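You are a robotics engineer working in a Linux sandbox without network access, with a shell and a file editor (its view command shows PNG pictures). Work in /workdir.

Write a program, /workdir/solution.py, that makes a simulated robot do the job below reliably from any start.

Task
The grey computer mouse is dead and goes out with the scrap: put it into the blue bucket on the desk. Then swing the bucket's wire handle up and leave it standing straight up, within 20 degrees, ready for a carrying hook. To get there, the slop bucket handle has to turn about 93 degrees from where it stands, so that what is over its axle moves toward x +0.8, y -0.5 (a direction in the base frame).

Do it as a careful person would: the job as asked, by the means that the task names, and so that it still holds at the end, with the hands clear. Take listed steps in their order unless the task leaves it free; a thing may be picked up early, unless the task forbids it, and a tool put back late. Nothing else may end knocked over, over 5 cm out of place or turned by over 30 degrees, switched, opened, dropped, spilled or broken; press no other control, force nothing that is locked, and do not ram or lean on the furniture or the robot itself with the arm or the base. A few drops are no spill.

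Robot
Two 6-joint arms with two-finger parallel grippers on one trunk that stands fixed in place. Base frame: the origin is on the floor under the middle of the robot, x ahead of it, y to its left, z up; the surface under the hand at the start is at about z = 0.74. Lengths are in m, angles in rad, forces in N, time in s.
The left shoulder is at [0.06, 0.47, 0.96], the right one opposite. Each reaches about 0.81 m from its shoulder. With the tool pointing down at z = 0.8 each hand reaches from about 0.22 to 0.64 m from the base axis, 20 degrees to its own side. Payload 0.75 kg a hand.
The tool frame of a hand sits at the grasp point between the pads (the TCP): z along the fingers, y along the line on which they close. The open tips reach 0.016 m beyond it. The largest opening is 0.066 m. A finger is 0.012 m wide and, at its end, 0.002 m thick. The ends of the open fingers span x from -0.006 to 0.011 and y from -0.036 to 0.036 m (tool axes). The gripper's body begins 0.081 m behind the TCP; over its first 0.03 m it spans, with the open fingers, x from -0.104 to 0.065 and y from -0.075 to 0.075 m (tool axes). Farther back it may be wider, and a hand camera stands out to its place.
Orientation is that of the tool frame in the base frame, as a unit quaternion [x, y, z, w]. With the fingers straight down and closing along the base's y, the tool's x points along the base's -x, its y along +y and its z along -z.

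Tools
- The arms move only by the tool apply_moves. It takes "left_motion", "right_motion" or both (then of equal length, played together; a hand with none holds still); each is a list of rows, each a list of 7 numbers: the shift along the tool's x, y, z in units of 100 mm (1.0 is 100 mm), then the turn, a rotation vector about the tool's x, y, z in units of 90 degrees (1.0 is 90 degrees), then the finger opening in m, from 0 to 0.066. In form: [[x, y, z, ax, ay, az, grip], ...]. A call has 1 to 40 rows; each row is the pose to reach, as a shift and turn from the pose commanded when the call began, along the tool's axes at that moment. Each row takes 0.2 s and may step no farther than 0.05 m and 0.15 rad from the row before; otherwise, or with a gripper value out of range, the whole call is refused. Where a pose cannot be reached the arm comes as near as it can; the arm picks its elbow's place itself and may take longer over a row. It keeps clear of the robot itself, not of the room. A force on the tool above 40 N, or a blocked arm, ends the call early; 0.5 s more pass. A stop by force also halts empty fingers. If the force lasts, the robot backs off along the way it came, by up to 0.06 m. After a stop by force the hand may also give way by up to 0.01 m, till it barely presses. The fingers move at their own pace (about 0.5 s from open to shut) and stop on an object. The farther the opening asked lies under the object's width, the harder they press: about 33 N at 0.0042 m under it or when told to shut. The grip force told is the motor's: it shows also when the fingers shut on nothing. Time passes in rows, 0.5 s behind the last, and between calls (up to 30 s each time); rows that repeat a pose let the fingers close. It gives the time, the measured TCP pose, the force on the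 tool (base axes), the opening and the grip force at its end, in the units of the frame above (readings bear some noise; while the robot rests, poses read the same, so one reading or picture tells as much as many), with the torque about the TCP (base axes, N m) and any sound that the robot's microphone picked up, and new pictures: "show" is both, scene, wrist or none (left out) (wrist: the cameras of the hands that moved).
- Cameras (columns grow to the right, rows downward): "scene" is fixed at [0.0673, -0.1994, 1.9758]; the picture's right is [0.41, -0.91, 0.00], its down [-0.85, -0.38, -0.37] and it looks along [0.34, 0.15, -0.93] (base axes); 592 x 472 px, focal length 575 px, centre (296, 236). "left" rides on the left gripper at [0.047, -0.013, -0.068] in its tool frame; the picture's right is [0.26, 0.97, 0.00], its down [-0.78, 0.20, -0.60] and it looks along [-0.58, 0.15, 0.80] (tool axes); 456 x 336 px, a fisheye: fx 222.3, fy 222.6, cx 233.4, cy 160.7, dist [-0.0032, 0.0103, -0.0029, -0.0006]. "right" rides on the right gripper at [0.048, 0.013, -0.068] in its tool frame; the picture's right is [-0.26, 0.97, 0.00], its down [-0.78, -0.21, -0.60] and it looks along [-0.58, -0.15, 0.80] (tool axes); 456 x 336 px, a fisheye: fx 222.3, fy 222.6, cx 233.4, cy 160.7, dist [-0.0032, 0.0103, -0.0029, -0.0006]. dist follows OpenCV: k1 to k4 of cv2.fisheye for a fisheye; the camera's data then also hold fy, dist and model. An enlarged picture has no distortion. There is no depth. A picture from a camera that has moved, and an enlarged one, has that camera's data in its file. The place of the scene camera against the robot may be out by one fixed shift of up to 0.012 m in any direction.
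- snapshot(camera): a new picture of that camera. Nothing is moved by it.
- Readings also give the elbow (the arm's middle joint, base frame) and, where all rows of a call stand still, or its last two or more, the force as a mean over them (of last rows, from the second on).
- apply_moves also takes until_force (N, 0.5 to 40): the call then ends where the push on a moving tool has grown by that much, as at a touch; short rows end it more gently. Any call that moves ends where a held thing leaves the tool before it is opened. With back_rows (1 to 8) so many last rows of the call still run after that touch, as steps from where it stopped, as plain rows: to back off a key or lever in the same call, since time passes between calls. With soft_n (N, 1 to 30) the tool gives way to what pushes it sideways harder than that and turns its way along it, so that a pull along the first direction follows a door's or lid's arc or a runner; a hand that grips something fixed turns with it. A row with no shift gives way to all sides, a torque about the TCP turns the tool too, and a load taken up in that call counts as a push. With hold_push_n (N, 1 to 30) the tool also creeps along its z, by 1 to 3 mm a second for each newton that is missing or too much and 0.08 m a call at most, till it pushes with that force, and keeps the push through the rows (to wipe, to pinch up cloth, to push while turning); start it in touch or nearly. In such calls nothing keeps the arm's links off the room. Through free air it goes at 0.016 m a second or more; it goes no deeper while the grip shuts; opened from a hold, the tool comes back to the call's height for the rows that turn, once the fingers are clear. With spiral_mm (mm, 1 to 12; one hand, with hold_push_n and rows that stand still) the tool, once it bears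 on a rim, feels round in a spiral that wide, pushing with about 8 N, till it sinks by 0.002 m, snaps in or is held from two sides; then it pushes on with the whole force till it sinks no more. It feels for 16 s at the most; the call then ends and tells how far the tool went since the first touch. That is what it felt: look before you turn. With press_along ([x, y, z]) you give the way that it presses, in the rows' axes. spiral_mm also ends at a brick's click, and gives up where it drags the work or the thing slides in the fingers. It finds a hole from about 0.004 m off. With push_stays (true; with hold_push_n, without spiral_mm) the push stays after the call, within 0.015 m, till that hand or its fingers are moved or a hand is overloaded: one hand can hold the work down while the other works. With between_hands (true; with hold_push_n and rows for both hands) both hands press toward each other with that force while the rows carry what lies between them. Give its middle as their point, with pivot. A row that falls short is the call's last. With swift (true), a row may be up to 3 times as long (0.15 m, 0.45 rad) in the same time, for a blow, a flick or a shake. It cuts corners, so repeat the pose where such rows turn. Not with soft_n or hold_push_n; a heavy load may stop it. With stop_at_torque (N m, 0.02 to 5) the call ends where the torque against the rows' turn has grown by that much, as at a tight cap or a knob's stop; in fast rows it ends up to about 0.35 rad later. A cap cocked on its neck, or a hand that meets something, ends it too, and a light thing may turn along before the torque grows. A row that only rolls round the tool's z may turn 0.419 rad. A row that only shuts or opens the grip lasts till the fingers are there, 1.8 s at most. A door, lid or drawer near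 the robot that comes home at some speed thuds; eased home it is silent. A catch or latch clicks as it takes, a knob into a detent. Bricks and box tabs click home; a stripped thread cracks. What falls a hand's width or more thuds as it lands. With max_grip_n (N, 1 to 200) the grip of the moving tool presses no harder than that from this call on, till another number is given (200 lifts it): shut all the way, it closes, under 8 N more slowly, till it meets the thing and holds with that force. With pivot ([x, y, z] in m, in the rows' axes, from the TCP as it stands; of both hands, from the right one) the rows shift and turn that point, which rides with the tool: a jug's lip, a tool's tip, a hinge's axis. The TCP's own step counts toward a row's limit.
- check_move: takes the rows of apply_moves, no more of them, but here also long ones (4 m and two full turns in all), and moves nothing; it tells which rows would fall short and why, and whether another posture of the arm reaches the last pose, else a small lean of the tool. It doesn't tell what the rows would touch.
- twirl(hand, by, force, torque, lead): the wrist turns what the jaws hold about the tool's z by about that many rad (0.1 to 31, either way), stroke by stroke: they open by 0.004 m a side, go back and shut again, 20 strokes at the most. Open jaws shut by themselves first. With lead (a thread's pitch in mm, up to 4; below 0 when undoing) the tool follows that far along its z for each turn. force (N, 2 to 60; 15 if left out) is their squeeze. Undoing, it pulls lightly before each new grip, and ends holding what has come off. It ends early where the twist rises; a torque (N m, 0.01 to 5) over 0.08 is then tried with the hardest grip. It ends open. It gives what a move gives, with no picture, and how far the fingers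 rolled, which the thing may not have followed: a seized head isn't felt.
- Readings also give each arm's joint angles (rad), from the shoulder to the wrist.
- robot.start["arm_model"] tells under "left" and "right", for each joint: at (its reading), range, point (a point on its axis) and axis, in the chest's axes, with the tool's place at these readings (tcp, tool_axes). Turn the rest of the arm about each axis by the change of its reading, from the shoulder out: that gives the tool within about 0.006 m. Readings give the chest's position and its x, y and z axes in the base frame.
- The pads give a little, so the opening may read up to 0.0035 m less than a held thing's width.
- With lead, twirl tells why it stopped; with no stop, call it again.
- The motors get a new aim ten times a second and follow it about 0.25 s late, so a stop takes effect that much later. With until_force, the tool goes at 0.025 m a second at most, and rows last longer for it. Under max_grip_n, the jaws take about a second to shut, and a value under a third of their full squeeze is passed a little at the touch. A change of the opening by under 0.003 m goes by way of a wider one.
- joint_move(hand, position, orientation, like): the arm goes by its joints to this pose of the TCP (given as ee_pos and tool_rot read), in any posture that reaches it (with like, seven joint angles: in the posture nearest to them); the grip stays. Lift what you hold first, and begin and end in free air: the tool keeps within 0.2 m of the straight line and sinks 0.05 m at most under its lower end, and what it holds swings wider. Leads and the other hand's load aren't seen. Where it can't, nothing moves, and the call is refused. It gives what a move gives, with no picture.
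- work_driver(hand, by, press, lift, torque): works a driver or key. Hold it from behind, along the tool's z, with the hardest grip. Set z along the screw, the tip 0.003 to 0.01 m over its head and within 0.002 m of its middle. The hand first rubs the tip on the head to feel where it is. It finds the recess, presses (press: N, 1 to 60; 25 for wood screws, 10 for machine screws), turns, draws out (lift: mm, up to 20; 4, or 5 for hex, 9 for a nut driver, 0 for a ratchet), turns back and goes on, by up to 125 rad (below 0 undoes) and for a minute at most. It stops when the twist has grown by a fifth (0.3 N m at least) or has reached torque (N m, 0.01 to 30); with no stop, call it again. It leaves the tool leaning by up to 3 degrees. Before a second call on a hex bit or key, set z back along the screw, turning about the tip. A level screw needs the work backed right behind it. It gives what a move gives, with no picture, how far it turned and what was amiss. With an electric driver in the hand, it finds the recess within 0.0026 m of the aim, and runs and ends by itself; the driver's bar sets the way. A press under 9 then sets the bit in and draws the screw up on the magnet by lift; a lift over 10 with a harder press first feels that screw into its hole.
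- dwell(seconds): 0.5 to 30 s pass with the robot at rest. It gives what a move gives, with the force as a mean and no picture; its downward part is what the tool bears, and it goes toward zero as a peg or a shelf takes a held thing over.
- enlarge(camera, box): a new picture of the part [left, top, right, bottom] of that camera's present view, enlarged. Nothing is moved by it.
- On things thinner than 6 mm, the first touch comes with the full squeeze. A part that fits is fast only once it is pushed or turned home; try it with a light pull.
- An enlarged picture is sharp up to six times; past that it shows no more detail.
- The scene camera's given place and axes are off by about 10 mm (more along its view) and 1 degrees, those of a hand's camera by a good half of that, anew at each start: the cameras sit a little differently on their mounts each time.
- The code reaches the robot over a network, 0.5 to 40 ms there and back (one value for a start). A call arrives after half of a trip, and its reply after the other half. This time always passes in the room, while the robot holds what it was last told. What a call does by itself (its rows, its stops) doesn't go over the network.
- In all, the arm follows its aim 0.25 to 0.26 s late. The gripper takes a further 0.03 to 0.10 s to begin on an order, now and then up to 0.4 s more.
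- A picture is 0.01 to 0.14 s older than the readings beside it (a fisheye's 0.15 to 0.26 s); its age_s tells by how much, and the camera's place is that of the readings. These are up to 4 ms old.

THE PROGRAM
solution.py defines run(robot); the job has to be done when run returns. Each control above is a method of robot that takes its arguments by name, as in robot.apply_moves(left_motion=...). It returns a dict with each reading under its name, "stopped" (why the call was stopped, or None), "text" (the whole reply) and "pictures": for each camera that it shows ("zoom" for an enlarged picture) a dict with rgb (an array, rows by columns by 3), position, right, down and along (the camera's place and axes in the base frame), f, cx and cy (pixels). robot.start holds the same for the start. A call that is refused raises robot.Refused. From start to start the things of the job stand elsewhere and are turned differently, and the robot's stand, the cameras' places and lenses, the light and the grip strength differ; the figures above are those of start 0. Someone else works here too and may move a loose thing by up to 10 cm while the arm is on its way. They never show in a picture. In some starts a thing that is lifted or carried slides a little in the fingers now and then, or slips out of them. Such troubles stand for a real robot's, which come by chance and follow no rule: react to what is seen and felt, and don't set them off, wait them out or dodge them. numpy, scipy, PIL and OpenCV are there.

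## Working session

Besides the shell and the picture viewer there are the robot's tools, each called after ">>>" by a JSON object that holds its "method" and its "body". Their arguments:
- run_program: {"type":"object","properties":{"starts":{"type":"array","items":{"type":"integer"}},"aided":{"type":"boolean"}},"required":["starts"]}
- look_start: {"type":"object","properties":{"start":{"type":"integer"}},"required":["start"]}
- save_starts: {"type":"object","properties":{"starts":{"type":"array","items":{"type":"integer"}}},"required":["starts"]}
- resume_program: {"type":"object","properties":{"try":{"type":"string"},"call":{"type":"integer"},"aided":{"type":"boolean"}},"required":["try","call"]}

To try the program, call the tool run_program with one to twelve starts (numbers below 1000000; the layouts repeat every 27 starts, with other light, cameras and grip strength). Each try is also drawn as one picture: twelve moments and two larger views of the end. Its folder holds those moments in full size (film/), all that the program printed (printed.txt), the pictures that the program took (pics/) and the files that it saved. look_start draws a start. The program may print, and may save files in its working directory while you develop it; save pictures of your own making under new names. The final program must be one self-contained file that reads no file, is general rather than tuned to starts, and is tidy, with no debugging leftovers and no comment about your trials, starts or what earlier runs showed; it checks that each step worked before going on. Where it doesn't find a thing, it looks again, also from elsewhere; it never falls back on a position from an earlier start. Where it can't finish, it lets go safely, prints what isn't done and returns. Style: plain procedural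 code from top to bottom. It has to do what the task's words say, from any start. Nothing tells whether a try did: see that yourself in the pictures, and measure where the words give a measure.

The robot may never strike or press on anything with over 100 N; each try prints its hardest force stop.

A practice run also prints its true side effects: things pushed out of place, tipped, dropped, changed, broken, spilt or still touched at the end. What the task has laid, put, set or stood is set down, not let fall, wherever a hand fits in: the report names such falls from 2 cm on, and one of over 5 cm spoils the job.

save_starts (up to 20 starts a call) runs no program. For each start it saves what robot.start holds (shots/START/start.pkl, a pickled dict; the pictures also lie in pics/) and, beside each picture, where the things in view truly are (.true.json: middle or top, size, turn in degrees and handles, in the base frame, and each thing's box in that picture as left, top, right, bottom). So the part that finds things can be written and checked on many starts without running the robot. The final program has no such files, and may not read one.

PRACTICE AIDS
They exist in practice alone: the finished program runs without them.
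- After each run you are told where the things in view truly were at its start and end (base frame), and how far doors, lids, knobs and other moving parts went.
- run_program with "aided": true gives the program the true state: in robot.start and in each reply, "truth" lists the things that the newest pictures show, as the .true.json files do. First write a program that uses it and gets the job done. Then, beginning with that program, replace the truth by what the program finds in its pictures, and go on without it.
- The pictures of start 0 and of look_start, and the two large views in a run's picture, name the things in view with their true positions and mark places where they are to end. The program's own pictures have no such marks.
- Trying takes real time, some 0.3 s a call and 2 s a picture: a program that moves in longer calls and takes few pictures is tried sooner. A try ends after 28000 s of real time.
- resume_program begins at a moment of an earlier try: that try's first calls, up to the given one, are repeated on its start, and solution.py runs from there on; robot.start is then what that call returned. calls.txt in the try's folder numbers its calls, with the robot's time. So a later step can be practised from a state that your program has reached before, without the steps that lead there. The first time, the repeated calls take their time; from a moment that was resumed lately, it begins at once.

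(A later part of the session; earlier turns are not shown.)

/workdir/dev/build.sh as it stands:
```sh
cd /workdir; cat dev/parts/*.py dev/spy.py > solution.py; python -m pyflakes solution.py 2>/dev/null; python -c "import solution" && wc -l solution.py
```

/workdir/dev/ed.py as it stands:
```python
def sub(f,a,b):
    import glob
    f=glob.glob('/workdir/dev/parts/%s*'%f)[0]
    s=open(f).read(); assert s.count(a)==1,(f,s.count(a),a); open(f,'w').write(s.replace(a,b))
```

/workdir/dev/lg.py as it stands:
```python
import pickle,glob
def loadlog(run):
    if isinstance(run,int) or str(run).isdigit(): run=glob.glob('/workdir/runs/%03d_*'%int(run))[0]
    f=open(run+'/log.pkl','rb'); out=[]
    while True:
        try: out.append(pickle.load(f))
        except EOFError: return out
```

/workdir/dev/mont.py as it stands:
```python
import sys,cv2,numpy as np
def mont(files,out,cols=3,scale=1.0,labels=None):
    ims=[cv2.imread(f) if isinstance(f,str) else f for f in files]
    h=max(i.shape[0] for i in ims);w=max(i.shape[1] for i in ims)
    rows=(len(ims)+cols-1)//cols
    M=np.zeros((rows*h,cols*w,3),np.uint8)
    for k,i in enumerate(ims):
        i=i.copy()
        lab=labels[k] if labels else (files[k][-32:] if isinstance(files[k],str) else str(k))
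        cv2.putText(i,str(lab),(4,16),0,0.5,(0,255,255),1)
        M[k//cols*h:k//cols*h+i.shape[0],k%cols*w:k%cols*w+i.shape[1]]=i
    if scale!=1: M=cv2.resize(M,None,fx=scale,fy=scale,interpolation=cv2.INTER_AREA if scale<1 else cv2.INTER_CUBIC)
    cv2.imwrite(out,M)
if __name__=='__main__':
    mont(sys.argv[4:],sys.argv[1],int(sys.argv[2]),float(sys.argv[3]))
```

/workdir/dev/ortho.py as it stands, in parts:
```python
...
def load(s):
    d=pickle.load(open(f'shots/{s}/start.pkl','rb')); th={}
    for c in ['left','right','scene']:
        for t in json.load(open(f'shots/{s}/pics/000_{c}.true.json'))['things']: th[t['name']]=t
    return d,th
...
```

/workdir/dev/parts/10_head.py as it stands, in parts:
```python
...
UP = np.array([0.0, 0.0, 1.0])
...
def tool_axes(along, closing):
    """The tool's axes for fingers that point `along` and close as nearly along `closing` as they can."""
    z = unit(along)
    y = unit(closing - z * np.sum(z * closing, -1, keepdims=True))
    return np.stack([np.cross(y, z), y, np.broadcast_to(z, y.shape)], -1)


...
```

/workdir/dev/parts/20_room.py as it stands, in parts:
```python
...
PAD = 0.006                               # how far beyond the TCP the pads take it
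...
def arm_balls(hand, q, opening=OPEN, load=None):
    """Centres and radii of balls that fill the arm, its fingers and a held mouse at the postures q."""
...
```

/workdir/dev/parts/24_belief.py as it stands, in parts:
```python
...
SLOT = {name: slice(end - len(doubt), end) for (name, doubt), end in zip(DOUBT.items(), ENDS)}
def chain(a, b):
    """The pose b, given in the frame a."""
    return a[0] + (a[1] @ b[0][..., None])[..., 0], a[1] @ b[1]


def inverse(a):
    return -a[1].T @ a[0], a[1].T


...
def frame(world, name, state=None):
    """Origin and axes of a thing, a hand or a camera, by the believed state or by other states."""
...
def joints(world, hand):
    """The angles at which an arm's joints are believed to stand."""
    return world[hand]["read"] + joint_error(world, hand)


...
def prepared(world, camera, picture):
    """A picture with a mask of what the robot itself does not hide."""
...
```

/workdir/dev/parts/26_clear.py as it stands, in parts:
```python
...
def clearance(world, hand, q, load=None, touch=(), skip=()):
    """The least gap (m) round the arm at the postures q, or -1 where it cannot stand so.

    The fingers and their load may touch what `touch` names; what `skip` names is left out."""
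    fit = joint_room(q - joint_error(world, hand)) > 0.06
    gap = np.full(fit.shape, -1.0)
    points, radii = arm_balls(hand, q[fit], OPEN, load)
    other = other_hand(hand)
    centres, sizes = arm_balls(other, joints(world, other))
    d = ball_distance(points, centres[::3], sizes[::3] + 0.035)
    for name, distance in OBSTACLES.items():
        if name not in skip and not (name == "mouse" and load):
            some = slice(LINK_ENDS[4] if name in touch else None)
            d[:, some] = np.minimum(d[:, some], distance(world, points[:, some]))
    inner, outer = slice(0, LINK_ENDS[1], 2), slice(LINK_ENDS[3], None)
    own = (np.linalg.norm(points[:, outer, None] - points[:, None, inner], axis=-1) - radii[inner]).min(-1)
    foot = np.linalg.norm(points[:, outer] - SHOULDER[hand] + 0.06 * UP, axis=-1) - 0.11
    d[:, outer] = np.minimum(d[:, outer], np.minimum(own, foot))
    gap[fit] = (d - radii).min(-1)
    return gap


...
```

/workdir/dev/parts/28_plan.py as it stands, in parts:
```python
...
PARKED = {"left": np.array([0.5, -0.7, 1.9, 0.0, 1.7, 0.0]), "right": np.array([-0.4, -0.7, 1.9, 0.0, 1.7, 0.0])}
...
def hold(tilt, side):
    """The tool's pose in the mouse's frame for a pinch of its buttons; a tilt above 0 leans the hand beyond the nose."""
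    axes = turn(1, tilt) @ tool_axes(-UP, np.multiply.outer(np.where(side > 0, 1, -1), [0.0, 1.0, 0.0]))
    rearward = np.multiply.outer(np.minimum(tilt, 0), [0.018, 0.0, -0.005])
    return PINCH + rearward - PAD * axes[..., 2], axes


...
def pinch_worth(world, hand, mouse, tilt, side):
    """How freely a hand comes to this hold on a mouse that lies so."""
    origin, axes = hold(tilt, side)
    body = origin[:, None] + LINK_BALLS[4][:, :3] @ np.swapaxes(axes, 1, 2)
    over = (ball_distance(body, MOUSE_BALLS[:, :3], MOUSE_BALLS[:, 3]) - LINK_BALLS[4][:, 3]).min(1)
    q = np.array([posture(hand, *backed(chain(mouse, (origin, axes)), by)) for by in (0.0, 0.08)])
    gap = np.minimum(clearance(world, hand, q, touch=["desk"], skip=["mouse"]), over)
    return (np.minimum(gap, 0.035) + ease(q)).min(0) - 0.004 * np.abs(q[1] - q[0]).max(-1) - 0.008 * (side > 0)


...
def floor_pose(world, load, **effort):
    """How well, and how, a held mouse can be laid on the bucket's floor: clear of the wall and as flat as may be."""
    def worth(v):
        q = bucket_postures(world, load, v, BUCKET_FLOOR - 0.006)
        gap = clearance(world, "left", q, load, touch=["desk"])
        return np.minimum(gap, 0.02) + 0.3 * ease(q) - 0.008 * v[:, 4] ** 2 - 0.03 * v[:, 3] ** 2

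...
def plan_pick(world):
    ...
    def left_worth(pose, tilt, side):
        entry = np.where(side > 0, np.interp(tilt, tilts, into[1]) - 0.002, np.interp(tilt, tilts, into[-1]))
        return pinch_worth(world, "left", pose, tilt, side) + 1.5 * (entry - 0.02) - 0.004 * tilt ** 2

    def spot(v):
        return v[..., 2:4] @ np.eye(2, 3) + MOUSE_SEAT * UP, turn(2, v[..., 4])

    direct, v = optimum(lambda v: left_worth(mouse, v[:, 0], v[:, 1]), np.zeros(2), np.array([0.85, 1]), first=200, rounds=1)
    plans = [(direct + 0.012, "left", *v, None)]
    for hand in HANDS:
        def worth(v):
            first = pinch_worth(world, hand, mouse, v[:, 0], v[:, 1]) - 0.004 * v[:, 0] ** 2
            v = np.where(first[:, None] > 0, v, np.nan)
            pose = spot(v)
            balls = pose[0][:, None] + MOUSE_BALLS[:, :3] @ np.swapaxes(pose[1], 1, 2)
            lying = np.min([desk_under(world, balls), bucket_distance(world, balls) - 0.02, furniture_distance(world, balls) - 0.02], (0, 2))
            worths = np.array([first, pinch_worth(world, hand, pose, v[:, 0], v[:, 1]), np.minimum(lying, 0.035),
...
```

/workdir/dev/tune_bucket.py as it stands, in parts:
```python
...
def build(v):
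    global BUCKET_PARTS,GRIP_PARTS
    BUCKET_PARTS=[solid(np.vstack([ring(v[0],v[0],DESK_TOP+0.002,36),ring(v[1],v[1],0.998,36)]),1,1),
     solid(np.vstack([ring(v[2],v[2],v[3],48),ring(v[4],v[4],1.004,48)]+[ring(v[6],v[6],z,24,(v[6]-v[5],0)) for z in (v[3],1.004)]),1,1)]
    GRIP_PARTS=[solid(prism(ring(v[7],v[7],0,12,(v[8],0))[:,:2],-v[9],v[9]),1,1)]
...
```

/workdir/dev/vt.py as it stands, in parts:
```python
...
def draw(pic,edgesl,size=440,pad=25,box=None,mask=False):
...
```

```bash
cd /workdir
cut -c1-210 runs/013_start0/trace.txt | head -75
```

```text
   s1 scene desk ok [0.64, 0.62, 0.57, 'n239/339'] [-0.009  0.032] err [-0.009  0.032] 0.2s
   s2 scene bucket ok [0.42, 0.41, 0.04, 'n155/155'] [0.455 0.123 0.   ] err [-0.002  0.027 -2.583] 0.2s
#5 4.8 survey>park>travel  l 9 [0.218 0.556 1.143] F [ 9  2 10] w 0.066 
#6 7.0 survey>park>travel  r 8 [ 0.225 -0.539  1.141] F [ 6 -1 10] w 0.0661 
   s3 scene bucket ok [0.59, 0.58, 0.58, 0.58, 'n157/157'] [0.457 0.123 0.   ] err [-0.     0.027 -2.583] 0.2s
   s4 scene handle ok [0.5, 'n75/124'] [-0.083] err [-0.03] 0.0s
   s6 scene mouse ok [0.59, 0.58, 0.56, 0.16, 'n233/233'] [ 0.476 -0.374  0.761 -0.489  0.005] err [-0.012  0.028 -0.001 -0.     0.005] 0.3s
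   plan_pick 0.032 right tilt -34 side -0.3 [ 0.355 -0.104  0.741] 1.6s
#13 22.6 pick>travel  r 35 [ 0.461 -0.36   0.838] F [2 2 4] w 0.0661 
   s7 right right ok [0.76, 0.76, 0.76, 0.76, 'n178/272'] [-0.003  0.002 -0.002 -0.002  0.    -0.   ] 0.4s
   s8 right mouse ok [0.63, 0.63, 0.21, 0.16, 'n197/207'] [ 0.484 -0.385  0.761 -0.487  0.006] err [-0.004  0.017 -0.001  0.001  0.006] 0.4s
#16 26.9 pick>glide  r 9 [ 0.499 -0.391  0.809] F [-10  -2   6] w 0.0661 
#17 28.2 pick>glide  r 4 [ 0.497 -0.392  0.808] F [3 2 5] w 0.0661 
   s9 right mouse ok [0.64, 0.21, 0.17, 0.15, 'n185/185'] [ 0.483 -0.386  0.761 -0.486  0.006] err [-0.005  0.016 -0.001  0.003  0.006] 0.5s
#20 31.4 pick>glide  r 6 [ 0.517 -0.401  0.78 ] F [-10  -1   6] w 0.0661 
#21 32.8 pick>glide  r 4 [ 0.516 -0.401  0.777] F [2 2 5] w 0.0661 
   s10 right mouse ok [0.6, 0.6, 0.24, 0.18, 'n182/182'] [ 0.483 -0.388  0.761 -0.486  0.004] err [-0.005  0.014 -0.001  0.003  0.004] 0.5s
#24 35.9 pick>fingers  r 4 [ 0.516 -0.402  0.777] F [-4 -1  5] w 0.0415 
#25 37.6 pick>glide  r 6 [ 0.51  -0.401  0.805] F [ 11   2 -11] w 0.0415 
#26 45.8 set_down>travel  r 38 [ 0.34  -0.1    0.808] F [-12  -9   2] w 0.0415 
#27 47.8 set_down>glide  r 7 [ 0.337 -0.1    0.765] F [-2 -2  5] w 0.0415 
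#28 49.3 set_down>fingers  r 4 [ 0.336 -0.1    0.764] F [-6 -5  4] w 0.066 
#29 51.6 set_down>back_off>glide  r 9 [ 0.376 -0.129  0.832] F [-2 -1 -9] w 0.066 
   s11 right mouse ok [0.56, 0.2, 0.18, 0.13, 'n207/207'] [ 0.362 -0.096  0.76   2.52   0.006] err [-0.002  0.009  0.001 -0.028  0.006] 0.4s
   plan_pick 0.021 right tilt 31 side -0.7 [ 0.352 -0.041  0.741] 2.3s
#32 62.1 pick>travel  r 30 [ 0.304 -0.057  0.839] F [ -4 -15   3] w 0.066 
   s12 right mouse ok [0.47, 0.47, 0.19, 0.16, 'n210/210'] [ 0.354 -0.097  0.761  2.546  0.021] err [-0.01   0.008  0.002 -0.002  0.021] 0.5s
#35 65.8 pick>glide  r 8 [ 0.316 -0.068  0.8  ] F [0 4 5] w 0.066 
#36 67.1 pick>glide  r 4 [ 0.315 -0.069  0.799] F [ 6 16 -7] w 0.066 
#37 68.5 pick>glide  r 4 [ 0.315 -0.067  0.801] F [ 1  0 -8] w 0.066 
   s13 right mouse ok [0.51, 0.51, 0.51, 0.41, 'n186/186'] [ 0.354 -0.097  0.761  2.55   0.024] err [-0.01   0.008  0.002  0.002  0.024] 0.5s
#40 71.7 pick>glide  r 6 [ 0.331 -0.081  0.768] F [0 4 5] w 0.066 
#41 73.1 pick>glide  r 4 [ 0.33  -0.081  0.768] F [ 6 14 -8] w 0.066 
#42 74.4 pick>glide  r 4 [ 0.33  -0.077  0.77 ] F [ 6 11 -8] w 0.066 
   s14 right mouse ok [0.5, 0.49, 0.22, 0.22, 'n183/183'] [ 0.355 -0.097  0.761  2.552  0.026] err [-0.009  0.008  0.002  0.003  0.026] 0.4s
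#45 77.4 pick>fingers  r 4 [ 0.329 -0.077  0.771] F [ 2  5 -2] w 0.0416 
#46 78.9 pick>glide  r 5 [ 0.327 -0.077  0.796] F [  5  12 -10] w 0.0416 
#47 80.5 set_down>travel  r 5 [ 0.324 -0.031  0.805] F [ -5 -14   2] w 0.0416 
#48 82.4 set_down>glide  r 7 [ 0.328 -0.026  0.771] F [ -6 -15  11] w 0.0416 
#49 84.0 set_down>fingers  r 4 [ 0.327 -0.027  0.765] F [ -4 -11   6] w 0.0656 
#50 86.3 set_down>back_off>glide  r 9 [ 0.29  -0.011  0.834] F [ 0 -1 -7] w 0.0656 
   s15 right mouse ok [0.53, 0.51, 0.51, 0.25, 'n208/208'] [ 0.355 -0.036  0.761  2.712  0.015] err [-0.012  0.01   0.002  0.007  0.015] 0.4s
   plan_pick -0.021 right tilt 8 side -0.8 [ 0.375 -0.093  0.741] 2.0s
   ?? travel failed right [ 1.133  0.677  1.271 -0.162  1.197  1.622]
   s16 scene bucket ok [0.48, 0.47, 0.08, 'n153/162'] [0.451 0.107 2.554] err [-0.006  0.011 -0.029] 0.2s
#55 97.3 survey>park>travel  r 28 [ 0.219 -0.553  1.143] F [ 7 -1  7] w 0.0656 
   s17 scene bucket ok [0.61, 0.61, 0.6, 0.6, 'n162/162'] [0.452 0.107 2.554] err [-0.005  0.011 -0.029] 0.2s
   s18 scene handle ok [0.52, 'n78/124'] [-0.083] err [-0.031] 0.0s
   s20 scene mouse ok [0.52, 0.47, 0.29, 0.16, 'n234/234'] [ 0.358 -0.031  0.761  2.701  0.009] err [-0.009  0.015  0.002 -0.004  0.009] 0.4s
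   plan_pick 0.026 left tilt 33 side -0.9 None 2.1s
#62 114.4 pick>travel  l 37 [0.28  0.007 0.832] F [-4 15  4] w 0.066 
   s21 left left ok [0.67, 0.66, 0.66, 0.66, 'n178/272'] [ 0.001  0.007 -0.008 -0.008 -0.003 -0.001] 0.4s
   s22 left mouse ok [0.51, 0.51, 0.27, 0.0, 'n223/223'] [ 0.361 -0.033  0.761  2.7    0.008] err [-0.006  0.013  0.002 -0.005  0.008] 0.4s
#65 118.4 pick>glide  l 8 [ 0.312 -0.013  0.794] F [-5 13  6] w 0.066 
#66 119.7 pick>glide  l 4 [ 0.311 -0.016  0.796] F [ 1 -1 -9] w 0.066 
#67 121.1 pick>glide  l 4 [ 0.31  -0.016  0.797] F [  5 -15  -8] w 0.066 
   s23 left mouse ?? MISS [0.24, 0.23, 0.19, 0.17, 'n185/201'] [ 0.361 -0.033  0.761  2.7    0.008] err [-0.099  0.03   0.002  0.013  0.008] 0.4s
#70 124.3 pick>back_off>glide  l 6 [ 0.29  -0.002  0.832] F [  6 -15  -9] w 0.066 
   s24 scene bucket ok [0.47, 0.46, 0.09, 'n152/162'] [0.454 0.105 2.555] err [-0.003  0.009 -0.028] 0.2s
#73 133.8 survey>park>travel  l 38 [0.221 0.565 1.146] F [ 4  0 -8] w 0.066 
   s25 scene bucket ok [0.6, 0.6, 0.6, 0.6, 'n162/162'] [0.454 0.105 2.555] err [-0.003  0.009 -0.028] 0.2s
   s26 scene handle ok [0.53, 'n77/124'] [-0.083] err [-0.03] 0.0s
   s28 scene mouse ok [0.64, 0.63, 0.42, 0.25, 'n224/224'] [ 0.453 -0.05   0.761  2.677  0.01 ] err [-0.007  0.013  0.002 -0.011  0.01 ] 0.4s
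   plan_pick -0.011 left tilt 48 side -0.9 None 1.6s
   ?? travel failed left [-1.192  0.645  1.707  1.426  0.529 -1.935]
   s29 scene bucket ok [0.46, 0.44, 0.07, 'n162/162'] [0.454 0.105 2.557] err [-0.003  0.009 -0.026] 0.2s
   s30 scene bucket ok [0.61, 0.6, 0.6, 0.6, 'n162/162'] [0.454 0.105 2.557] err [-0.003  0.009 -0.026] 0.2s
   s31 scene handle ok [0.53, 'n77/124'] [-0.082] err [-0.029] 0.1s
   s33 scene mouse ok [0.64, 0.63, 0.42, 0.25, 'n224/224'] [ 0.453 -0.05   0.761  2.677  0.01 ] err [-0.007  0.013  0.002 -0.011  0.01 ] 0.4s
   plan_pick -0.011 left tilt 48 side -0.9 None 1.5s
   ?? travel failed left [-1.192  0.645  1.707  1.426  0.529 -1.935]
```

```bash
cd /workdir && cat >> dev/vt.py <<'E'
import glob
for f in ('30_motion','40_sight','50_job'): exec(open(f'/workdir/dev/parts/{f}.py').read())
def rundir(run): return glob.glob('/workdir/runs/%03d_start%s'%(int(str(run).split('.')[0]),(str(run).split('.')+['*'])[1]))[0]
def spots(run):
    f=open(rundir(run)+'/spots.pkl','rb'); out={}
    while True:
        try: s=pickle.load(f); out[s['k']]=s
        except EOFError: return out
def picof(log,s):
    for n,name,kw,r,st in log[::-1]:
        if n<=s['n'] and name in('snapshot','enlarge'): return prepared(s['world'],s['camera'],list(r['pictures'].values())[0])
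def show(run,ks,out='dev/m1.png',cols=4,full=False,mask=False):
    S=spots(run); L=loadlog(rundir(run)); ims=[];lab=[]
    for k in ks:
        s=S[k]; pic=picof(L,s); h,w=pic['rgb'].shape[:2]; e=[f[2] for f in s['found'][:1] if len(f[2]['at'])]
        ims.append(draw(pic,e or [dict(at=np.zeros((1,2)))],box=(w/2,h/2,w/2) if full or not e else None,mask=mask)); lab.append('s%d %s %s'%(k,s['thing'],['%.2f'%f[0] for f in s['found'][:1]]))
    mont(ims,out,cols,1,lab)
E
cat > /tmp/a.py <<'E'
exec(open('dev/vt.py').read())
S=spots(13)
for k in (12,16):
    w=S[k]['world']; m=frame(w,'mouse'); print(m[0],w['state'][SLOT['bucket']],joints(w,'right'))
    t=np.radians(np.arange(10,51,5))
    print(pinch_worth(w,'left',m,t,-np.ones(len(t))))
    w['right']['read']=PARKED['right']
    print(pinch_worth(w,'left',m,t,-np.ones(len(t))))
    print([floor_pose(w, inverse(hold(tilt, -1)), rounds=4, count=100)[0] for tilt in np.radians([-45, -25, 0, 25, 45])])
show(13,[4,8,10,12,21,22,23,28],full=True)
E
python /tmp/a.py
```

```text
[ 0.3593 -0.1001  0.7412] [0.4524 0.1092 2.5533] [ 1.2742  0.7097  1.3732 -0.5469  1.3047  2.1081]
[-0.08   -0.0761 -0.0836 -0.0754 -0.0943 -0.0888 -0.0668 -0.0651 -0.0672]
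[ 0.0154  0.0187  0.0234  0.0281  0.0304  0.0213  0.0071 -0.0067 -0.014 ]
[np.float64(0.01129115310479254), np.float64(0.010318816760160884), np.float64(0.017116776496594745), np.float64(0.018820067445239647), np.float64(0.01720424146988233)]
[ 0.3534 -0.0398  0.742 ] [0.4514 0.1067 2.5533] [ 1.339   0.7617  1.2723 -0.578   1.2728  1.9543]
[-0.0707 -0.0738 -0.0807 -0.0753 -0.0956 -0.0855 -0.0642 -0.0663 -0.0641]
[ 0.0021  0.0022  0.0044  0.0097  0.0174  0.0136  0.0012 -0.0119 -0.0158]
[np.float64(0.010888391395175775), np.float64(0.00977514362238406), np.float64(0.017057600387910377), np.float64(0.018940074655357575), np.float64(0.01720424146988233)]
```

View /workdir/dev/m1.png

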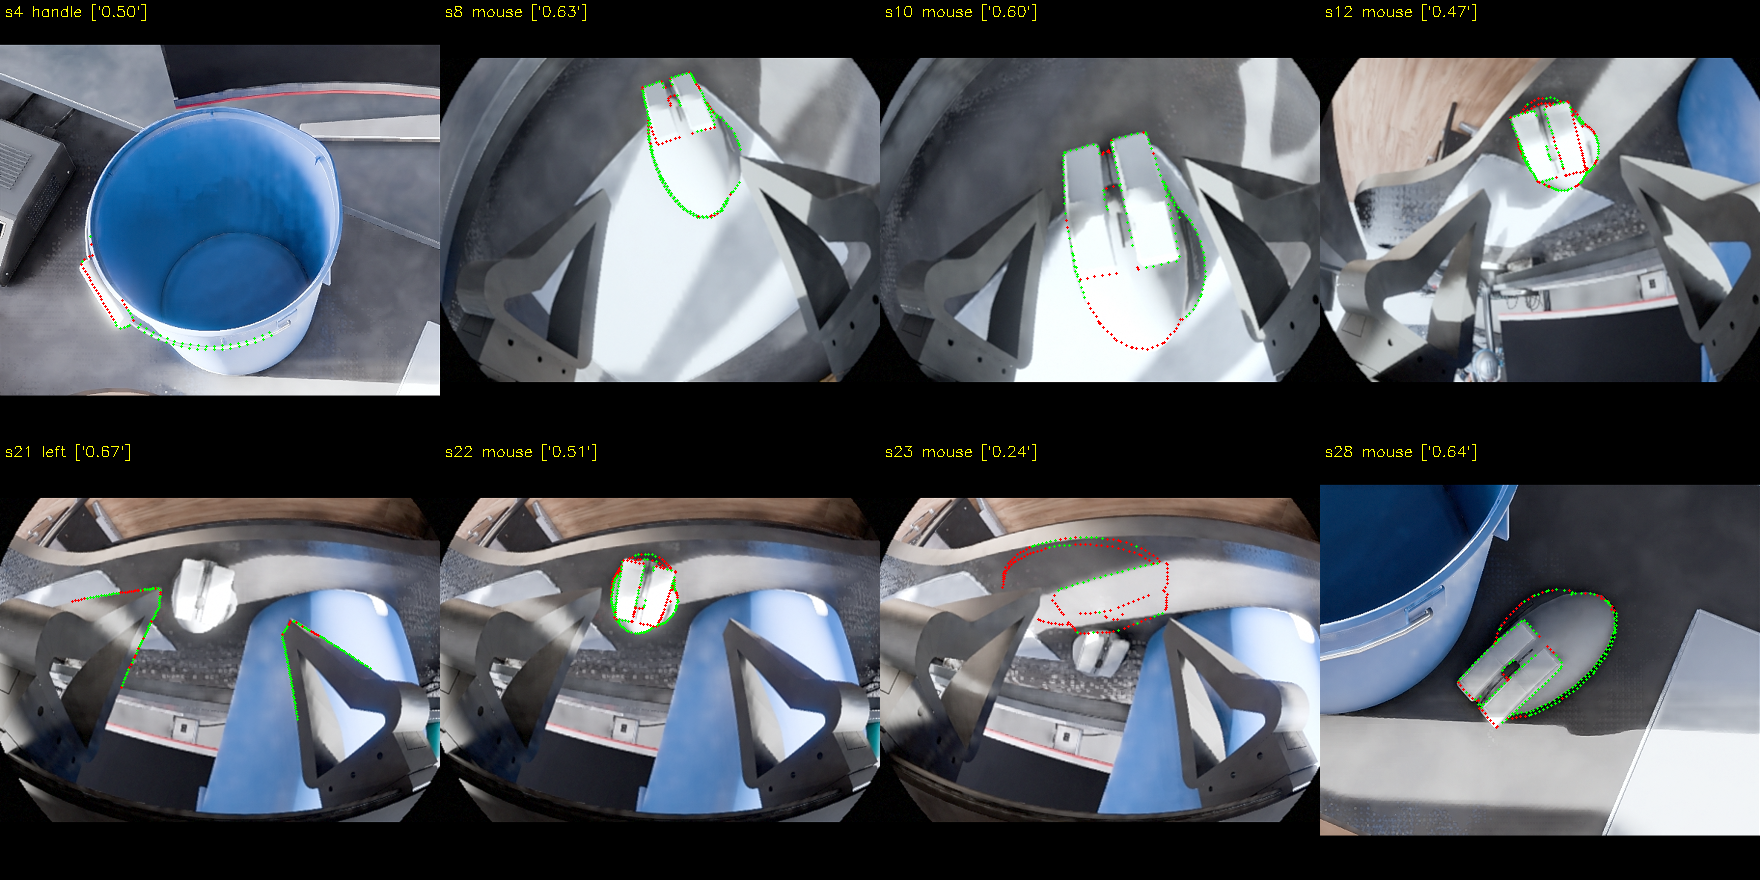

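```bash
cd /workdir && python - <<'E'
exec(open('dev/ed.py').read())
sub('26','''    centres, sizes = arm_balls(other, joints(world, other))
''','''    centres, sizes = arm_balls(other, PARKED[other] if "other arm" in skip else joints(world, other))
''')
sub('28','''touch=["desk"], skip=["mouse"]), over)''','''touch=["desk"], skip=["mouse", "other arm"]), over)''')
sub('28','''        gap = clearance(world, "left", q, load, touch=["desk"])
        return np.minimum(gap, 0.02)''','''        gap = clearance(world, "left", q, load, touch=["desk"], skip=["other arm"])
        return np.minimum(gap, 0.02)''')
sub('28','plans = [(direct + 0.012, "left", *v, None)]','''plans = [(direct + 0.01, "left", *v, None)]
    if direct > 0.004:
        return plans[0]''')
E
bash dev/build.sh
```

```text
1421 solution.py
```

>>> {"method": "run_program", "body": {"starts": [1], "aided": true}}

```text
start 1: the program ran to its end; ended at 273 s after 154 calls; force stops 0; side effects: none; picture: runs/014_start1/film.png
truly, at the start (base frame, m): grey mouse middle [0.548, -0.402, 0.762], turned -118.0 degrees; slop bucket middle [0.477, 0.128, 0.872], turned 16.0 degrees; slop bucket handle middle [0.515, 0.001, 0.978], turned to 93.0 degrees (shut 93.0, open -93.0); grey headphones middle [0.52, -0.685, 1.121], turned -90.0 degrees; computer music button middle [0.376, 0.469, 0.788], slid to -0.0 (shut 0.0, open 0.003); computer backup button middle [0.376, 0.511, 0.788], slid to -0.0 (shut 0.0, open 0.003); computer write button middle [0.376, 0.553, 0.788], slid to -0.0 (shut 0.0, open 0.003); computer power button middle [0.376, 0.595, 0.788], slid to -0.0 (shut 0.0, open 0.003); inkjet scanner output flap middle [0.573, -0.502, 1.446], turned to -0.0 degrees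 (shut 0.0, open 62.0); white memory card middle [0.29, 0.41, 0.759], turned -90.0 degrees; green memory card middle [0.27, 0.41, 0.759], turned -90.0 degrees; black memory card middle [0.25, 0.41, 0.759], turned -90.0 degrees; red memory card middle [0.23, 0.41, 0.759], turned -90.0 degrees; computer middle [0.45, 0.51, 0.785], turned -90.0 degrees; blue memory card middle [0.21, 0.41, 0.759], turned -90.0 degrees; memory card rack middle [0.25, 0.41, 0.747], turned -90.0 degrees
truly, at the end (base frame, m): grey mouse middle [0.457, 0.105, 0.763], turned -58.0 degrees; slop bucket middle [0.473, 0.126, 0.872], turned 13.0 degrees; slop bucket handle middle [0.476, 0.112, 1.117], turned to 6.3 degrees (shut 93.0, open -93.0); microphone middle [0.396, -0.72, 1.338], turned to 0.0 degrees (shut 0.0, open 80.0); grey headphones middle [0.52, -0.685, 1.121], turned -90.0 degrees; computer write button middle [0.376, 0.553, 0.788], slid to -0.0 (shut 0.0, open 0.003); computer backup button middle [0.376, 0.511, 0.788], slid to -0.0 (shut 0.0, open 0.003); computer music button middle [0.376, 0.469, 0.788], slid to -0.0 (shut 0.0, open 0.003); blue memory card middle [0.21, 0.41, 0.759], turned -90.0 degrees; red memory card middle [0.23, 0.41, 0.759], turned -90.0 degrees; black memory card middle [0.25, 0.41, 0.759], turned -90.0 degrees; green memory card middle [0.27, 0.41, 0.759], turned -90.0 degrees; white memory card middle [0.29, 0.41, 0.759], turned -90.0 degrees; memory card rack middle [0.25, 0.41, 0.747], turned -90.0 degrees; computer middle [0.45, 0.51, 0.785], turned -90.0 degrees
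truly, parts that move: slop bucket handle turns from 93 (shut) to -93 (open) degrees: 93 at the start, 6.3 to 93 on the way, 6.3 at the end; computer music button slides from 0 (shut) to 3 (open) mm: -0 at the start, -0 to -0 on the way, -0 at the end; computer backup button slides from 0 (shut) to 3 (open) mm: -0 at the start, -0 to -0 on the way, -0 at the end; computer write button slides from 0 (shut) to 3 (open) mm: -0 at the start, -0 to -0 on the way, -0 at the end; computer power button slides from 0 (shut) to 3 (open) mm: -0 at the start, -0 to -0 on the way, -0 at the end; inkjet scanner output flap turns from 0 (shut) to 62 (open) degrees: -0 at the start, -0 to -0 on the way, -0 at the end; microphone turns from 0 (shut) to 80 (open) degrees: 0 at the start, 0 to 0 on the way, 0 at the end
The mouse lies in the bucket and the handle stands upright.
```

```bash
cd /workdir && cut -c1-200 runs/014_start1/trace.txt | tail -n +8
```

```text
   plan_pick 0.020 right tilt -44 side -0.4 [ 0.369 -0.132  0.741] 1.3s
#13 22.3 pick>travel  r 34 [ 0.53  -0.389  0.831] F [3 0 4] w 0.0657 
   s7 right right ok [0.76, 0.76, 0.76, 0.76, 'n178/272'] [-0.002 -0.002  0.007 -0.007  0.002 -0.001] 0.4s
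   s8 right mouse ok [0.72, 0.52, 0.18, 0.17, 'n206/206'] [ 0.553 -0.407  0.761 -0.492  0.005] err [ 0.005 -0.005 -0.001 -0.004  0.005] 0.4s
#16 26.0 pick>glide  r 7 [ 0.556 -0.403  0.806] F [-11  -3   6] w 0.0657 
#17 27.3 pick>glide  r 4 [ 0.556 -0.402  0.804] F [-5 -2  5] w 0.0657 
   s9 right mouse ok [0.76, 0.75, 0.18, 0.14, 'n178/178'] [ 0.552 -0.406  0.761 -0.491  0.003] err [ 0.004 -0.004 -0.001 -0.003  0.003] 0.4s
#20 30.5 pick>glide  r 6 [ 0.578 -0.414  0.779] F [-11  -3   8] w 0.0657 
   s10 right mouse ok [0.75, 0.26, 0.26, 0.14, 'n166/166'] [ 0.552 -0.405  0.761 -0.49   0.004] err [ 0.004 -0.003 -0.001 -0.002  0.004] 0.4s
#23 33.4 pick>fingers  r 4 [ 0.58  -0.414  0.78 ] F [-10  -1   6] w 0.0412 
#24 34.9 pick>glide  r 5 [ 0.57  -0.411  0.804] F [ 14   4 -12] w 0.0412 
#25 43.5 set_down>travel  r 40 [ 0.355 -0.122  0.815] F [3 3 5] w 0.0412 
#26 44.7 set_down>travel  r 3 [ 0.353 -0.114  0.814] F [4 2 3] w 0.0412 
#27 46.6 set_down>glide  r 7 [ 0.353 -0.112  0.776] F [-11  -8  11] w 0.0412 
#28 48.9 set_down>fingers  r 4 [ 0.353 -0.112  0.776] F [-4 -2  1] w 0.0661 
#29 51.2 set_down>back_off>glide  r 9 [ 0.386 -0.161  0.833] F [-2  0 -9] w 0.0661 
   s11 right mouse ok [0.63, 0.63, 0.16, 0.13, 'n206/206'] [ 0.377 -0.132  0.761  2.135  0.007] err [ 0.006  0.    -0.    -0.011 -0.045] 0.4s
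   plan_pick 0.035 left tilt 22 side -0.1 None 0.4s
#32 58.0 park>travel  r 22 [ 0.217 -0.538  1.143] F [ 8 -2  7] w 0.0661 
#33 67.0 pick>travel  l 40 [ 0.34  -0.07   0.838] F [-9 20  1] w 0.0661 
   s12 left left ok [0.69, 0.69, 0.69, 0.69, 'n178/272'] [ 0.003  0.001  0.008 -0.004  0.    -0.005] 0.4s
   s13 left mouse ok [0.65, 0.64, 0.57, 0.35, 'n213/213'] [ 0.374 -0.125  0.762  2.133  0.024] err [ 0.003  0.007  0.001 -0.014 -0.028] 0.4s
#36 70.9 pick>glide  l 8 [ 0.341 -0.073  0.802] F [-11  20   4] w 0.0661 
#37 72.2 pick>glide  l 4 [ 0.34  -0.076  0.805] F [ 1 -1 -8] w 0.0661 
#38 73.5 pick>glide  l 4 [ 0.34  -0.078  0.808] F [  7 -12  -5] w 0.0661 
   s14 left mouse ok [0.64, 0.64, 0.64, 0.11, 'n208/208'] [ 0.374 -0.123  0.762  2.133  0.027] err [ 0.003  0.009  0.001 -0.014 -0.025] 0.4s
#41 76.7 pick>glide  l 6 [ 0.35  -0.083  0.768] F [-11  21   5] w 0.0661 
#42 78.0 pick>glide  l 4 [ 0.35  -0.086  0.772] F [ 2 -5 -8] w 0.0661 
#43 79.3 pick>glide  l 4 [ 0.349 -0.086  0.772] F [  8 -17  -8] w 0.0661 
   s15 left mouse ok [0.65, 0.65, 0.64, 0.22, 'n181/181'] [ 0.375 -0.123  0.762  2.133  0.033] err [ 0.004  0.009  0.001 -0.014 -0.02 ] 0.4s
#46 82.3 pick>fingers  l 4 [ 0.348 -0.086  0.773] F [  5 -10  -1] w 0.0415 
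#47 84.9 pick>glide  l 6 [ 0.346 -0.082  0.799] F [ 4 -7  0] w 0.0002 !! stopped in row 6 (left hand): the held thing left the tool; the commanded pose is now the measured one
   ?? glide failed left
#48 86.6 holding>fingers  l 4 [ 0.346 -0.082  0.799] F [-2  5  1] w 0.0657 
   s16 scene bucket ok [0.52, 0.5, 0.07, 'n127/145'] [ 0.48   0.132 -1.282] err [0.003 0.004 0.01 ] 0.2s
#51 96.5 survey>park>travel  l 40 [0.217 0.552 1.133] F [8 3 8] w 0.0657 
   s17 scene bucket ok [0.66, 0.66, 0.66, 0.65, 'n126/144'] [ 0.481  0.132 -1.283] err [0.004 0.004 0.008] 0.2s
   s18 scene handle ok [0.72, 'n101/124'] [-0.053] err [-0.] 0.1s
   s20 scene mouse ok [0.59, 0.58, 0.37, 0.23, 'n229/229'] [ 0.377 -0.114  0.761  2.067  0.002] err [ 0.005  0.007 -0.    -0.028 -0.033] 0.4s
   plan_pick 0.028 left tilt 16 side -0.3 None 0.4s
#58 112.4 pick>travel  l 39 [ 0.34  -0.061  0.857] F [-10  18   2] w 0.0657 
   s21 left mouse ok [0.58, 0.58, 0.58, 0.28, 'n215/215'] [ 0.376 -0.111  0.761  2.067  0.008] err [ 0.004  0.01   0.    -0.027 -0.027] 0.4s
#61 115.9 pick>glide  l 8 [ 0.344 -0.071  0.816] F [-11  22   2] w 0.0657 
#62 117.2 pick>glide  l 4 [ 0.345 -0.072  0.816] F [ 3 -6  4] w 0.0657 
#63 118.6 pick>glide  l 4 [ 0.345 -0.07   0.814] F [0 1 2] w 0.0657 
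   s22 left mouse ok [0.67, 0.67, 0.67, 0.28, 'n213/213'] [ 0.376 -0.111  0.761  2.068  0.013] err [ 0.004  0.01   0.    -0.026 -0.022] 0.4s
#66 121.8 pick>glide  l 7 [ 0.35  -0.08   0.782] F [-13  24   3] w 0.0657 
#67 123.2 pick>glide  l 4 [ 0.349 -0.081  0.783] F [-5  8  3] w 0.0657 
#68 124.5 pick>glide  l 4 [ 0.35  -0.079  0.782] F [-10  17   4] w 0.0657 
   s23 left mouse ok [0.7, 0.7, 0.69, 0.33, 'n192/192'] [ 0.376 -0.11   0.761  2.069  0.017] err [ 0.004  0.011  0.    -0.026 -0.018] 0.4s
#71 127.2 pick>glide  l 4 [ 0.349 -0.08   0.78 ] F [ 3 -5  4] w 0.0657 
#72 128.5 pick>glide  l 4 [ 0.349 -0.078  0.778] F [-3  6  4] w 0.0657 
#73 129.8 pick>glide  l 4 [ 0.349 -0.078  0.778] F [ 3 -5  3] w 0.0657 
#74 131.3 pick>fingers  l 4 [ 0.35  -0.078  0.778] F [-11  19   4] w 0.0413 
#75 133.7 pick>glide  l 5 [ 0.349 -0.076  0.814] F [ 0 -1  1] w 0.0003 !! stopped in row 5 (left hand): the held thing left the tool; the commanded pose is now the measured one
   ?? glide failed left
#76 135.4 holding>fingers  l 4 [ 0.349 -0.076  0.814] F [1 0 0] w 0.066 
   s24 scene bucket ok [0.53, 0.5, 0.07, 'n128/146'] [ 0.48   0.136 -1.282] err [0.003 0.008 0.009] 0.1s
#79 145.2 survey>park>travel  l 39 [0.217 0.551 1.135] F [8 3 8] w 0.066 
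   s25 scene bucket ok [0.67, 0.67, 0.67, 0.67, 'n126/145'] [ 0.48   0.136 -1.283] err [0.003 0.008 0.008] 0.2s
   s26 scene handle ok [0.73, 'n100/124'] [-0.05] err [0.002] 0.0s
   s28 scene mouse ok [0.58, 0.58, 0.58, 0.26, 'n230/230'] [ 0.375 -0.107  0.761  2.106  0.002] err [ 0.004  0.011 -0.    -0.024 -0.033] 0.3s
   plan_pick 0.030 left tilt 13 side -0.9 None 0.4s
#86 160.8 pick>travel  l 39 [ 0.337 -0.06   0.857] F [-5 10  2] w 0.066 
   s29 left mouse ok [0.59, 0.59, 0.59, 0.3, 'n216/216'] [ 0.375 -0.107  0.761  2.106  0.008] err [ 0.004  0.011  0.    -0.023 -0.027] 0.4s
#89 164.1 pick>glide  l 7 [ 0.34  -0.07   0.815] F [-12  22   3] w 0.066 
#90 165.4 pick>glide  l 4 [ 0.343 -0.071  0.817] F [1 0 4] w 0.066 
#91 166.7 pick>glide  l 4 [ 0.343 -0.07   0.817] F [ 4 -5  4] w 0.066 
   s30 left mouse ok [0.66, 0.66, 0.65, 0.32, 'n214/214'] [ 0.375 -0.106  0.761  2.107  0.012] err [ 0.004  0.012  0.    -0.023 -0.023] 0.4s
#94 170.1 pick>glide  l 7 [ 0.344 -0.079  0.781] F [-13  24   4] w 0.066 
#95 171.4 pick>glide  l 4 [ 0.345 -0.077  0.777] F [-1 -1  3] w 0.066 
#96 172.7 pick>glide  l 4 [ 0.346 -0.076  0.778] F [-14  23   2] w 0.066 
   s31 left mouse ok [0.71, 0.71, 0.71, 0.19, 'n191/191'] [ 0.375 -0.106  0.761  2.107  0.015] err [ 0.004  0.012  0.    -0.022 -0.02 ] 0.3s
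#99 175.4 pick>glide  l 4 [ 0.347 -0.078  0.78 ] F [-13  23   4] w 0.066 
#100 176.7 pick>glide  l 4 [ 0.346 -0.077  0.776] F [  4 -10   2] w 0.066 
#101 178.2 pick>fingers  l 4 [ 0.347 -0.076  0.776] F [-5  8  6] w 0.0412 
#102 179.7 pick>glide  l 5 [ 0.347 -0.074  0.81 ] F [ 16 -26  -7] w 0.0412 
   s32 left mouse ok [0.59, 0.59, 0.59, 0.59, 'n132/190'] [ 0.378 -0.105  0.796  2.12   0.046] err [ 0.005  0.01  -0.    -0.026 -0.006] 0.2s
   plan_entry (array([0.08 , 0.041, 0.044, 0.036, 0.03 , 0.02 ]), array([-0.699,  0.816,  1.188, -0.069,  1.125, -1.334]), 'pitch 14') 0.4s
#105 186.6 lay_in_bucket>travel  l 23 [0.4   0.089 1.122] F [ 17 -16   7] w 0.0412 
   s33 left mouse ok [0.69, 0.68, 0.67, 0.5, 'n136/191'] [ 0.434  0.106  1.085 -2.671  0.672] err [ 0.002  0.009  0.003 -0.28  -0.043] 0.2s
   s34 left bucket ok [0.94, 0.93, 0.93, 0.92, 'n70/117'] [ 0.48   0.136 -1.283] err [0.003 0.008 0.009] 0.1s
   plan_entry (array([0.081, 0.071, 0.054, 0.039, 0.03 , 0.02 ]), array([-0.712,  0.894,  1.035,  0.023,  1.232, -2.349]), 'pitch 14') 0.4s
#108 191.7 lay_in_bucket>travel  l 14 [0.471 0.084 1.148] F [-11   9  -8] w 0.0412 
   s35 left mouse ok [0.61, 0.58, 0.57, 0.48, 'n135/191'] [ 0.475  0.106  1.104 -1.552  0.884] err [ 0.002  0.008  0.002 -0.33  -0.058] 0.2s
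   s36 left bucket ok [0.89, 0.89, 0.89, 0.88, 'n65/117'] [ 0.479  0.136 -1.282] err [0.002 0.008 0.009] 0.1s
   plan_entry (array([0.068, 0.059, 0.056, 0.039, 0.031, 0.02 ]), array([-0.702,  0.899,  1.023, -0.041,  1.271, -2.473]), 'pitch 15') 0.4s
#111 195.0 lay_in_bucket>travel  l 5 [0.487 0.127 1.138] F [-19  12 -14] w 0.0412 
   s37 left mouse ok [0.61, 0.61, 0.54, 0.44, 'n134/190'] [ 0.487  0.152  1.098 -1.459  0.741] err [ 0.001  0.005  0.003 -0.22  -0.045] 0.2s
   s38 left bucket ok [0.91, 0.91, 0.91, 0.91, 'n81/117'] [ 0.479  0.136 -1.283] err [0.002 0.008 0.009] 0.1s
   plan_entry (array([0.076, 0.064, 0.055, 0.036, 0.03 , 0.02 ]), array([-0.626,  0.867,  1.09 , -0.059,  1.145,  2.056]), 'pitch 14') 0.4s
#114 205.3 lay_in_bucket  l 40 [0.498 0.132 1.119] F [ 23 -17  12] w 0.0412 
#115 209.8 lay_in_bucket  l 20 [0.496 0.146 0.848] F [ 3 -3  5] w 0.0409 
#116 211.9 lay_in_bucket  l 8 [0.5   0.131 0.808] F [ 5 -2  7] w 0.0411 
#117 213.5 lay_in_bucket>fingers  l 4 [0.498 0.132 0.802] F [-11   8   2] w 0.0661 
#118 216.2 lay_in_bucket  l 11 [0.507 0.137 0.912] F [-2  3 -9] w 0.0661 
   s39 left mouse ok [0.6, 0.6, 0.4, 0.2, 'n201/201'] [0.467 0.115 0.767 0.597 0.011] err [ 0.004  0.009  0.004 -0.014  0.011] 0.3s
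#121 220.4 lay_in_bucket  l 12 [0.499 0.133 1.121] F [10 -6  1] w 0.0661 
   s40 scene bucket ok [0.5, 0.48, 0.04, 'n92/145'] [ 0.48   0.136 -1.283] err [ 0.003  0.008 -0.009] 0.1s
#124 228.9 survey>park>travel  l 34 [0.217 0.552 1.135] F [7 3 9] w 0.0661 
   s41 scene bucket ok [0.68, 0.67, 0.67, 0.67, 'n126/145'] [ 0.48   0.135 -1.283] err [ 0.003  0.007 -0.009] 0.2s
   s42 scene handle ok [0.74, 'n100/124'] [-0.046] err [0.007] 0.0s
   plan_lift 0.019 right [ 0.417  0.715  1.371  1.686  1.287 -0.496] [-12   2  -2  -2 -41  -8  27  -8] 1.4s
#127 237.4 swing_handle>travel  r 24 [ 0.493 -0.074  0.991] F [-15  -8   4] w 0.0661 
   s43 right bucket ok [0.78, 0.77, 0.77, 0.74, 'n94/151'] [ 0.48   0.135 -1.282] err [ 0.003  0.007 -0.008] 0.2s
   s44 right handle ok [0.59, 'n84/124'] [-0.064] err [-0.011] 0.0s
#130 240.5 swing_handle>glide  r 7 [ 0.49  -0.028  0.988] F [-17 -10   3] w 0.0661 
#131 241.8 swing_handle>glide  r 4 [ 0.491 -0.028  0.99 ] F [20 10 -6] w 0.0661 
#132 243.1 swing_handle>glide  r 4 [ 0.49  -0.028  0.99 ] F [15  8 -5] w 0.0661 
   s45 right bucket ok [0.77, 0.77, 0.74, 0.74, 'n84/142'] [ 0.48   0.136 -1.267] err [0.003 0.008 0.008] 0.1s
   s46 right handle ok [0.55, 'n80/124'] [-0.063] err [-0.01] 0.0s
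#135 246.3 swing_handle>glide  r 7 [ 0.489 -0.028  1.014] F [ 3  0 -8] w 0.0661 
   s47 right bucket ok [0.79, 0.78, 0.78, 0.58, 'n120/186'] [ 0.48   0.136 -1.262] err [0.003 0.008 0.012] 0.2s
   s48 right handle ok [0.51, 0.51, 0.36, 'n71/124'] [0.025] err [-0.01] 0.1s
#138 249.7 swing_handle>glide  r 8 [ 0.489 -0.027  1.048] F [ 5  1 -8] w 0.0661 
   s49 right bucket ok [0.67, 0.65, 0.65, 0.64, 'n101/184'] [ 0.48   0.136 -1.263] err [0.003 0.008 0.011] 0.2s
   s50 right handle ok [0.55, 0.54, 0.27, 0.13, 'n84/124'] [0.26] err [-0.009] 0.1s
#141 255.7 swing_handle>glide  r 21 [0.395 0.096 1.099] F [ 0 -1  5] w 0.0661 
   s51 right bucket ok [0.39, 0.38, 0.36, 0.35, 'n39/159'] [ 0.478  0.135 -1.262] err [0.005 0.009 0.081] 0.1s
   s52 right handle ok [0.64, 0.53, 0.47, 0.25, 'n105/124'] [1.191] err [0.007] 0.2s
#144 259.5 swing_handle>glide  r 10 [0.387 0.129 1.094] F [-11 -29 -11] w 0.0661 
   s53 right bucket ok [0.58, 0.57, 0.55, 0.54, 'n55/158'] [ 0.477  0.136 -1.293] err [0.004 0.01  0.051] 0.1s
   s54 right handle ok [0.71, 0.7, 0.63, 0.48, 'n105/124'] [1.457] err [-0.002] 0.1s
#147 263.5 swing_handle>glide  r 11 [0.358 0.079 1.123] F [10 24  8] w 0.0661 
   s55 right bucket ok [0.75, 0.75, 0.72, 0.71, 'n83/176'] [ 0.473  0.135 -1.309] err [-0.     0.009  0.035] 0.1s
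   s56 right handle ok [0.72, 0.72, 0.72, 0.42, 'n112/124'] [1.451] err [-0.01] 0.1s
   s57 scene bucket ok [0.62, 0.59, 0.04, 'n122/146'] [ 0.474  0.133 -1.323] err [0.001 0.007 0.021] 0.1s
#152 272.3 survey>park>travel  r 29 [ 0.218 -0.539  1.141] F [ 8 -1  8] w 0.0661 
   s58 scene bucket ok [0.74, 0.74, 0.74, 0.74, 'n127/145'] [ 0.474  0.132 -1.325] err [0.001 0.006 0.019] 0.2s
   s59 scene handle ok [0.67, 'n112/124'] [1.451] err [-0.01] 0.0s
```

```bash
cd /workdir && cat > /tmp/a.py <<'E'
exec(open('dev/vt.py').read())
S=spots(14)
for k in (10,15,23,31,32,33,35,37):
    w=S[k]['world']; x=S[k]['found'][0][1]; h=S[k]['camera']; o,a=chain(inverse(frame(w,'mouse',x)),frame(w,h,x)); print(k,o+PAD*a[:,2],np.degrees(Rotation.from_matrix(a@tool_axes(-UP,np.array([0,-1.,0])).T).as_euler('ZXY')))
show(14,[10,15,23,31,32,33,34,39,46,50,52,54],full=True)
E
python /tmp/a.py
```

```text
10 [ 0.0271 -0.0003  0.0287] [  0.3558   0.1344 -44.7705]
15 [ 0.0412 -0.0028  0.0227] [-0.2811 -2.0762 19.7377]
23 [0.0389 0.0002 0.0306] [ 0.3043 -0.5567 14.837 ]
31 [0.0404 0.0004 0.0272] [ 0.0574 -0.4889 12.6004]
32 [0.0409 0.0005 0.026 ] [-0.2881 -0.5969 11.3851]
33 [0.0416 0.0008 0.0264] [-0.5661 -1.1977 15.9996]
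35 [0.0408 0.0004 0.0256] [-0.0625 -0.2289 16.4207]
37 [0.0406 0.0006 0.0258] [-0.1173 -0.544  16.3091]
```

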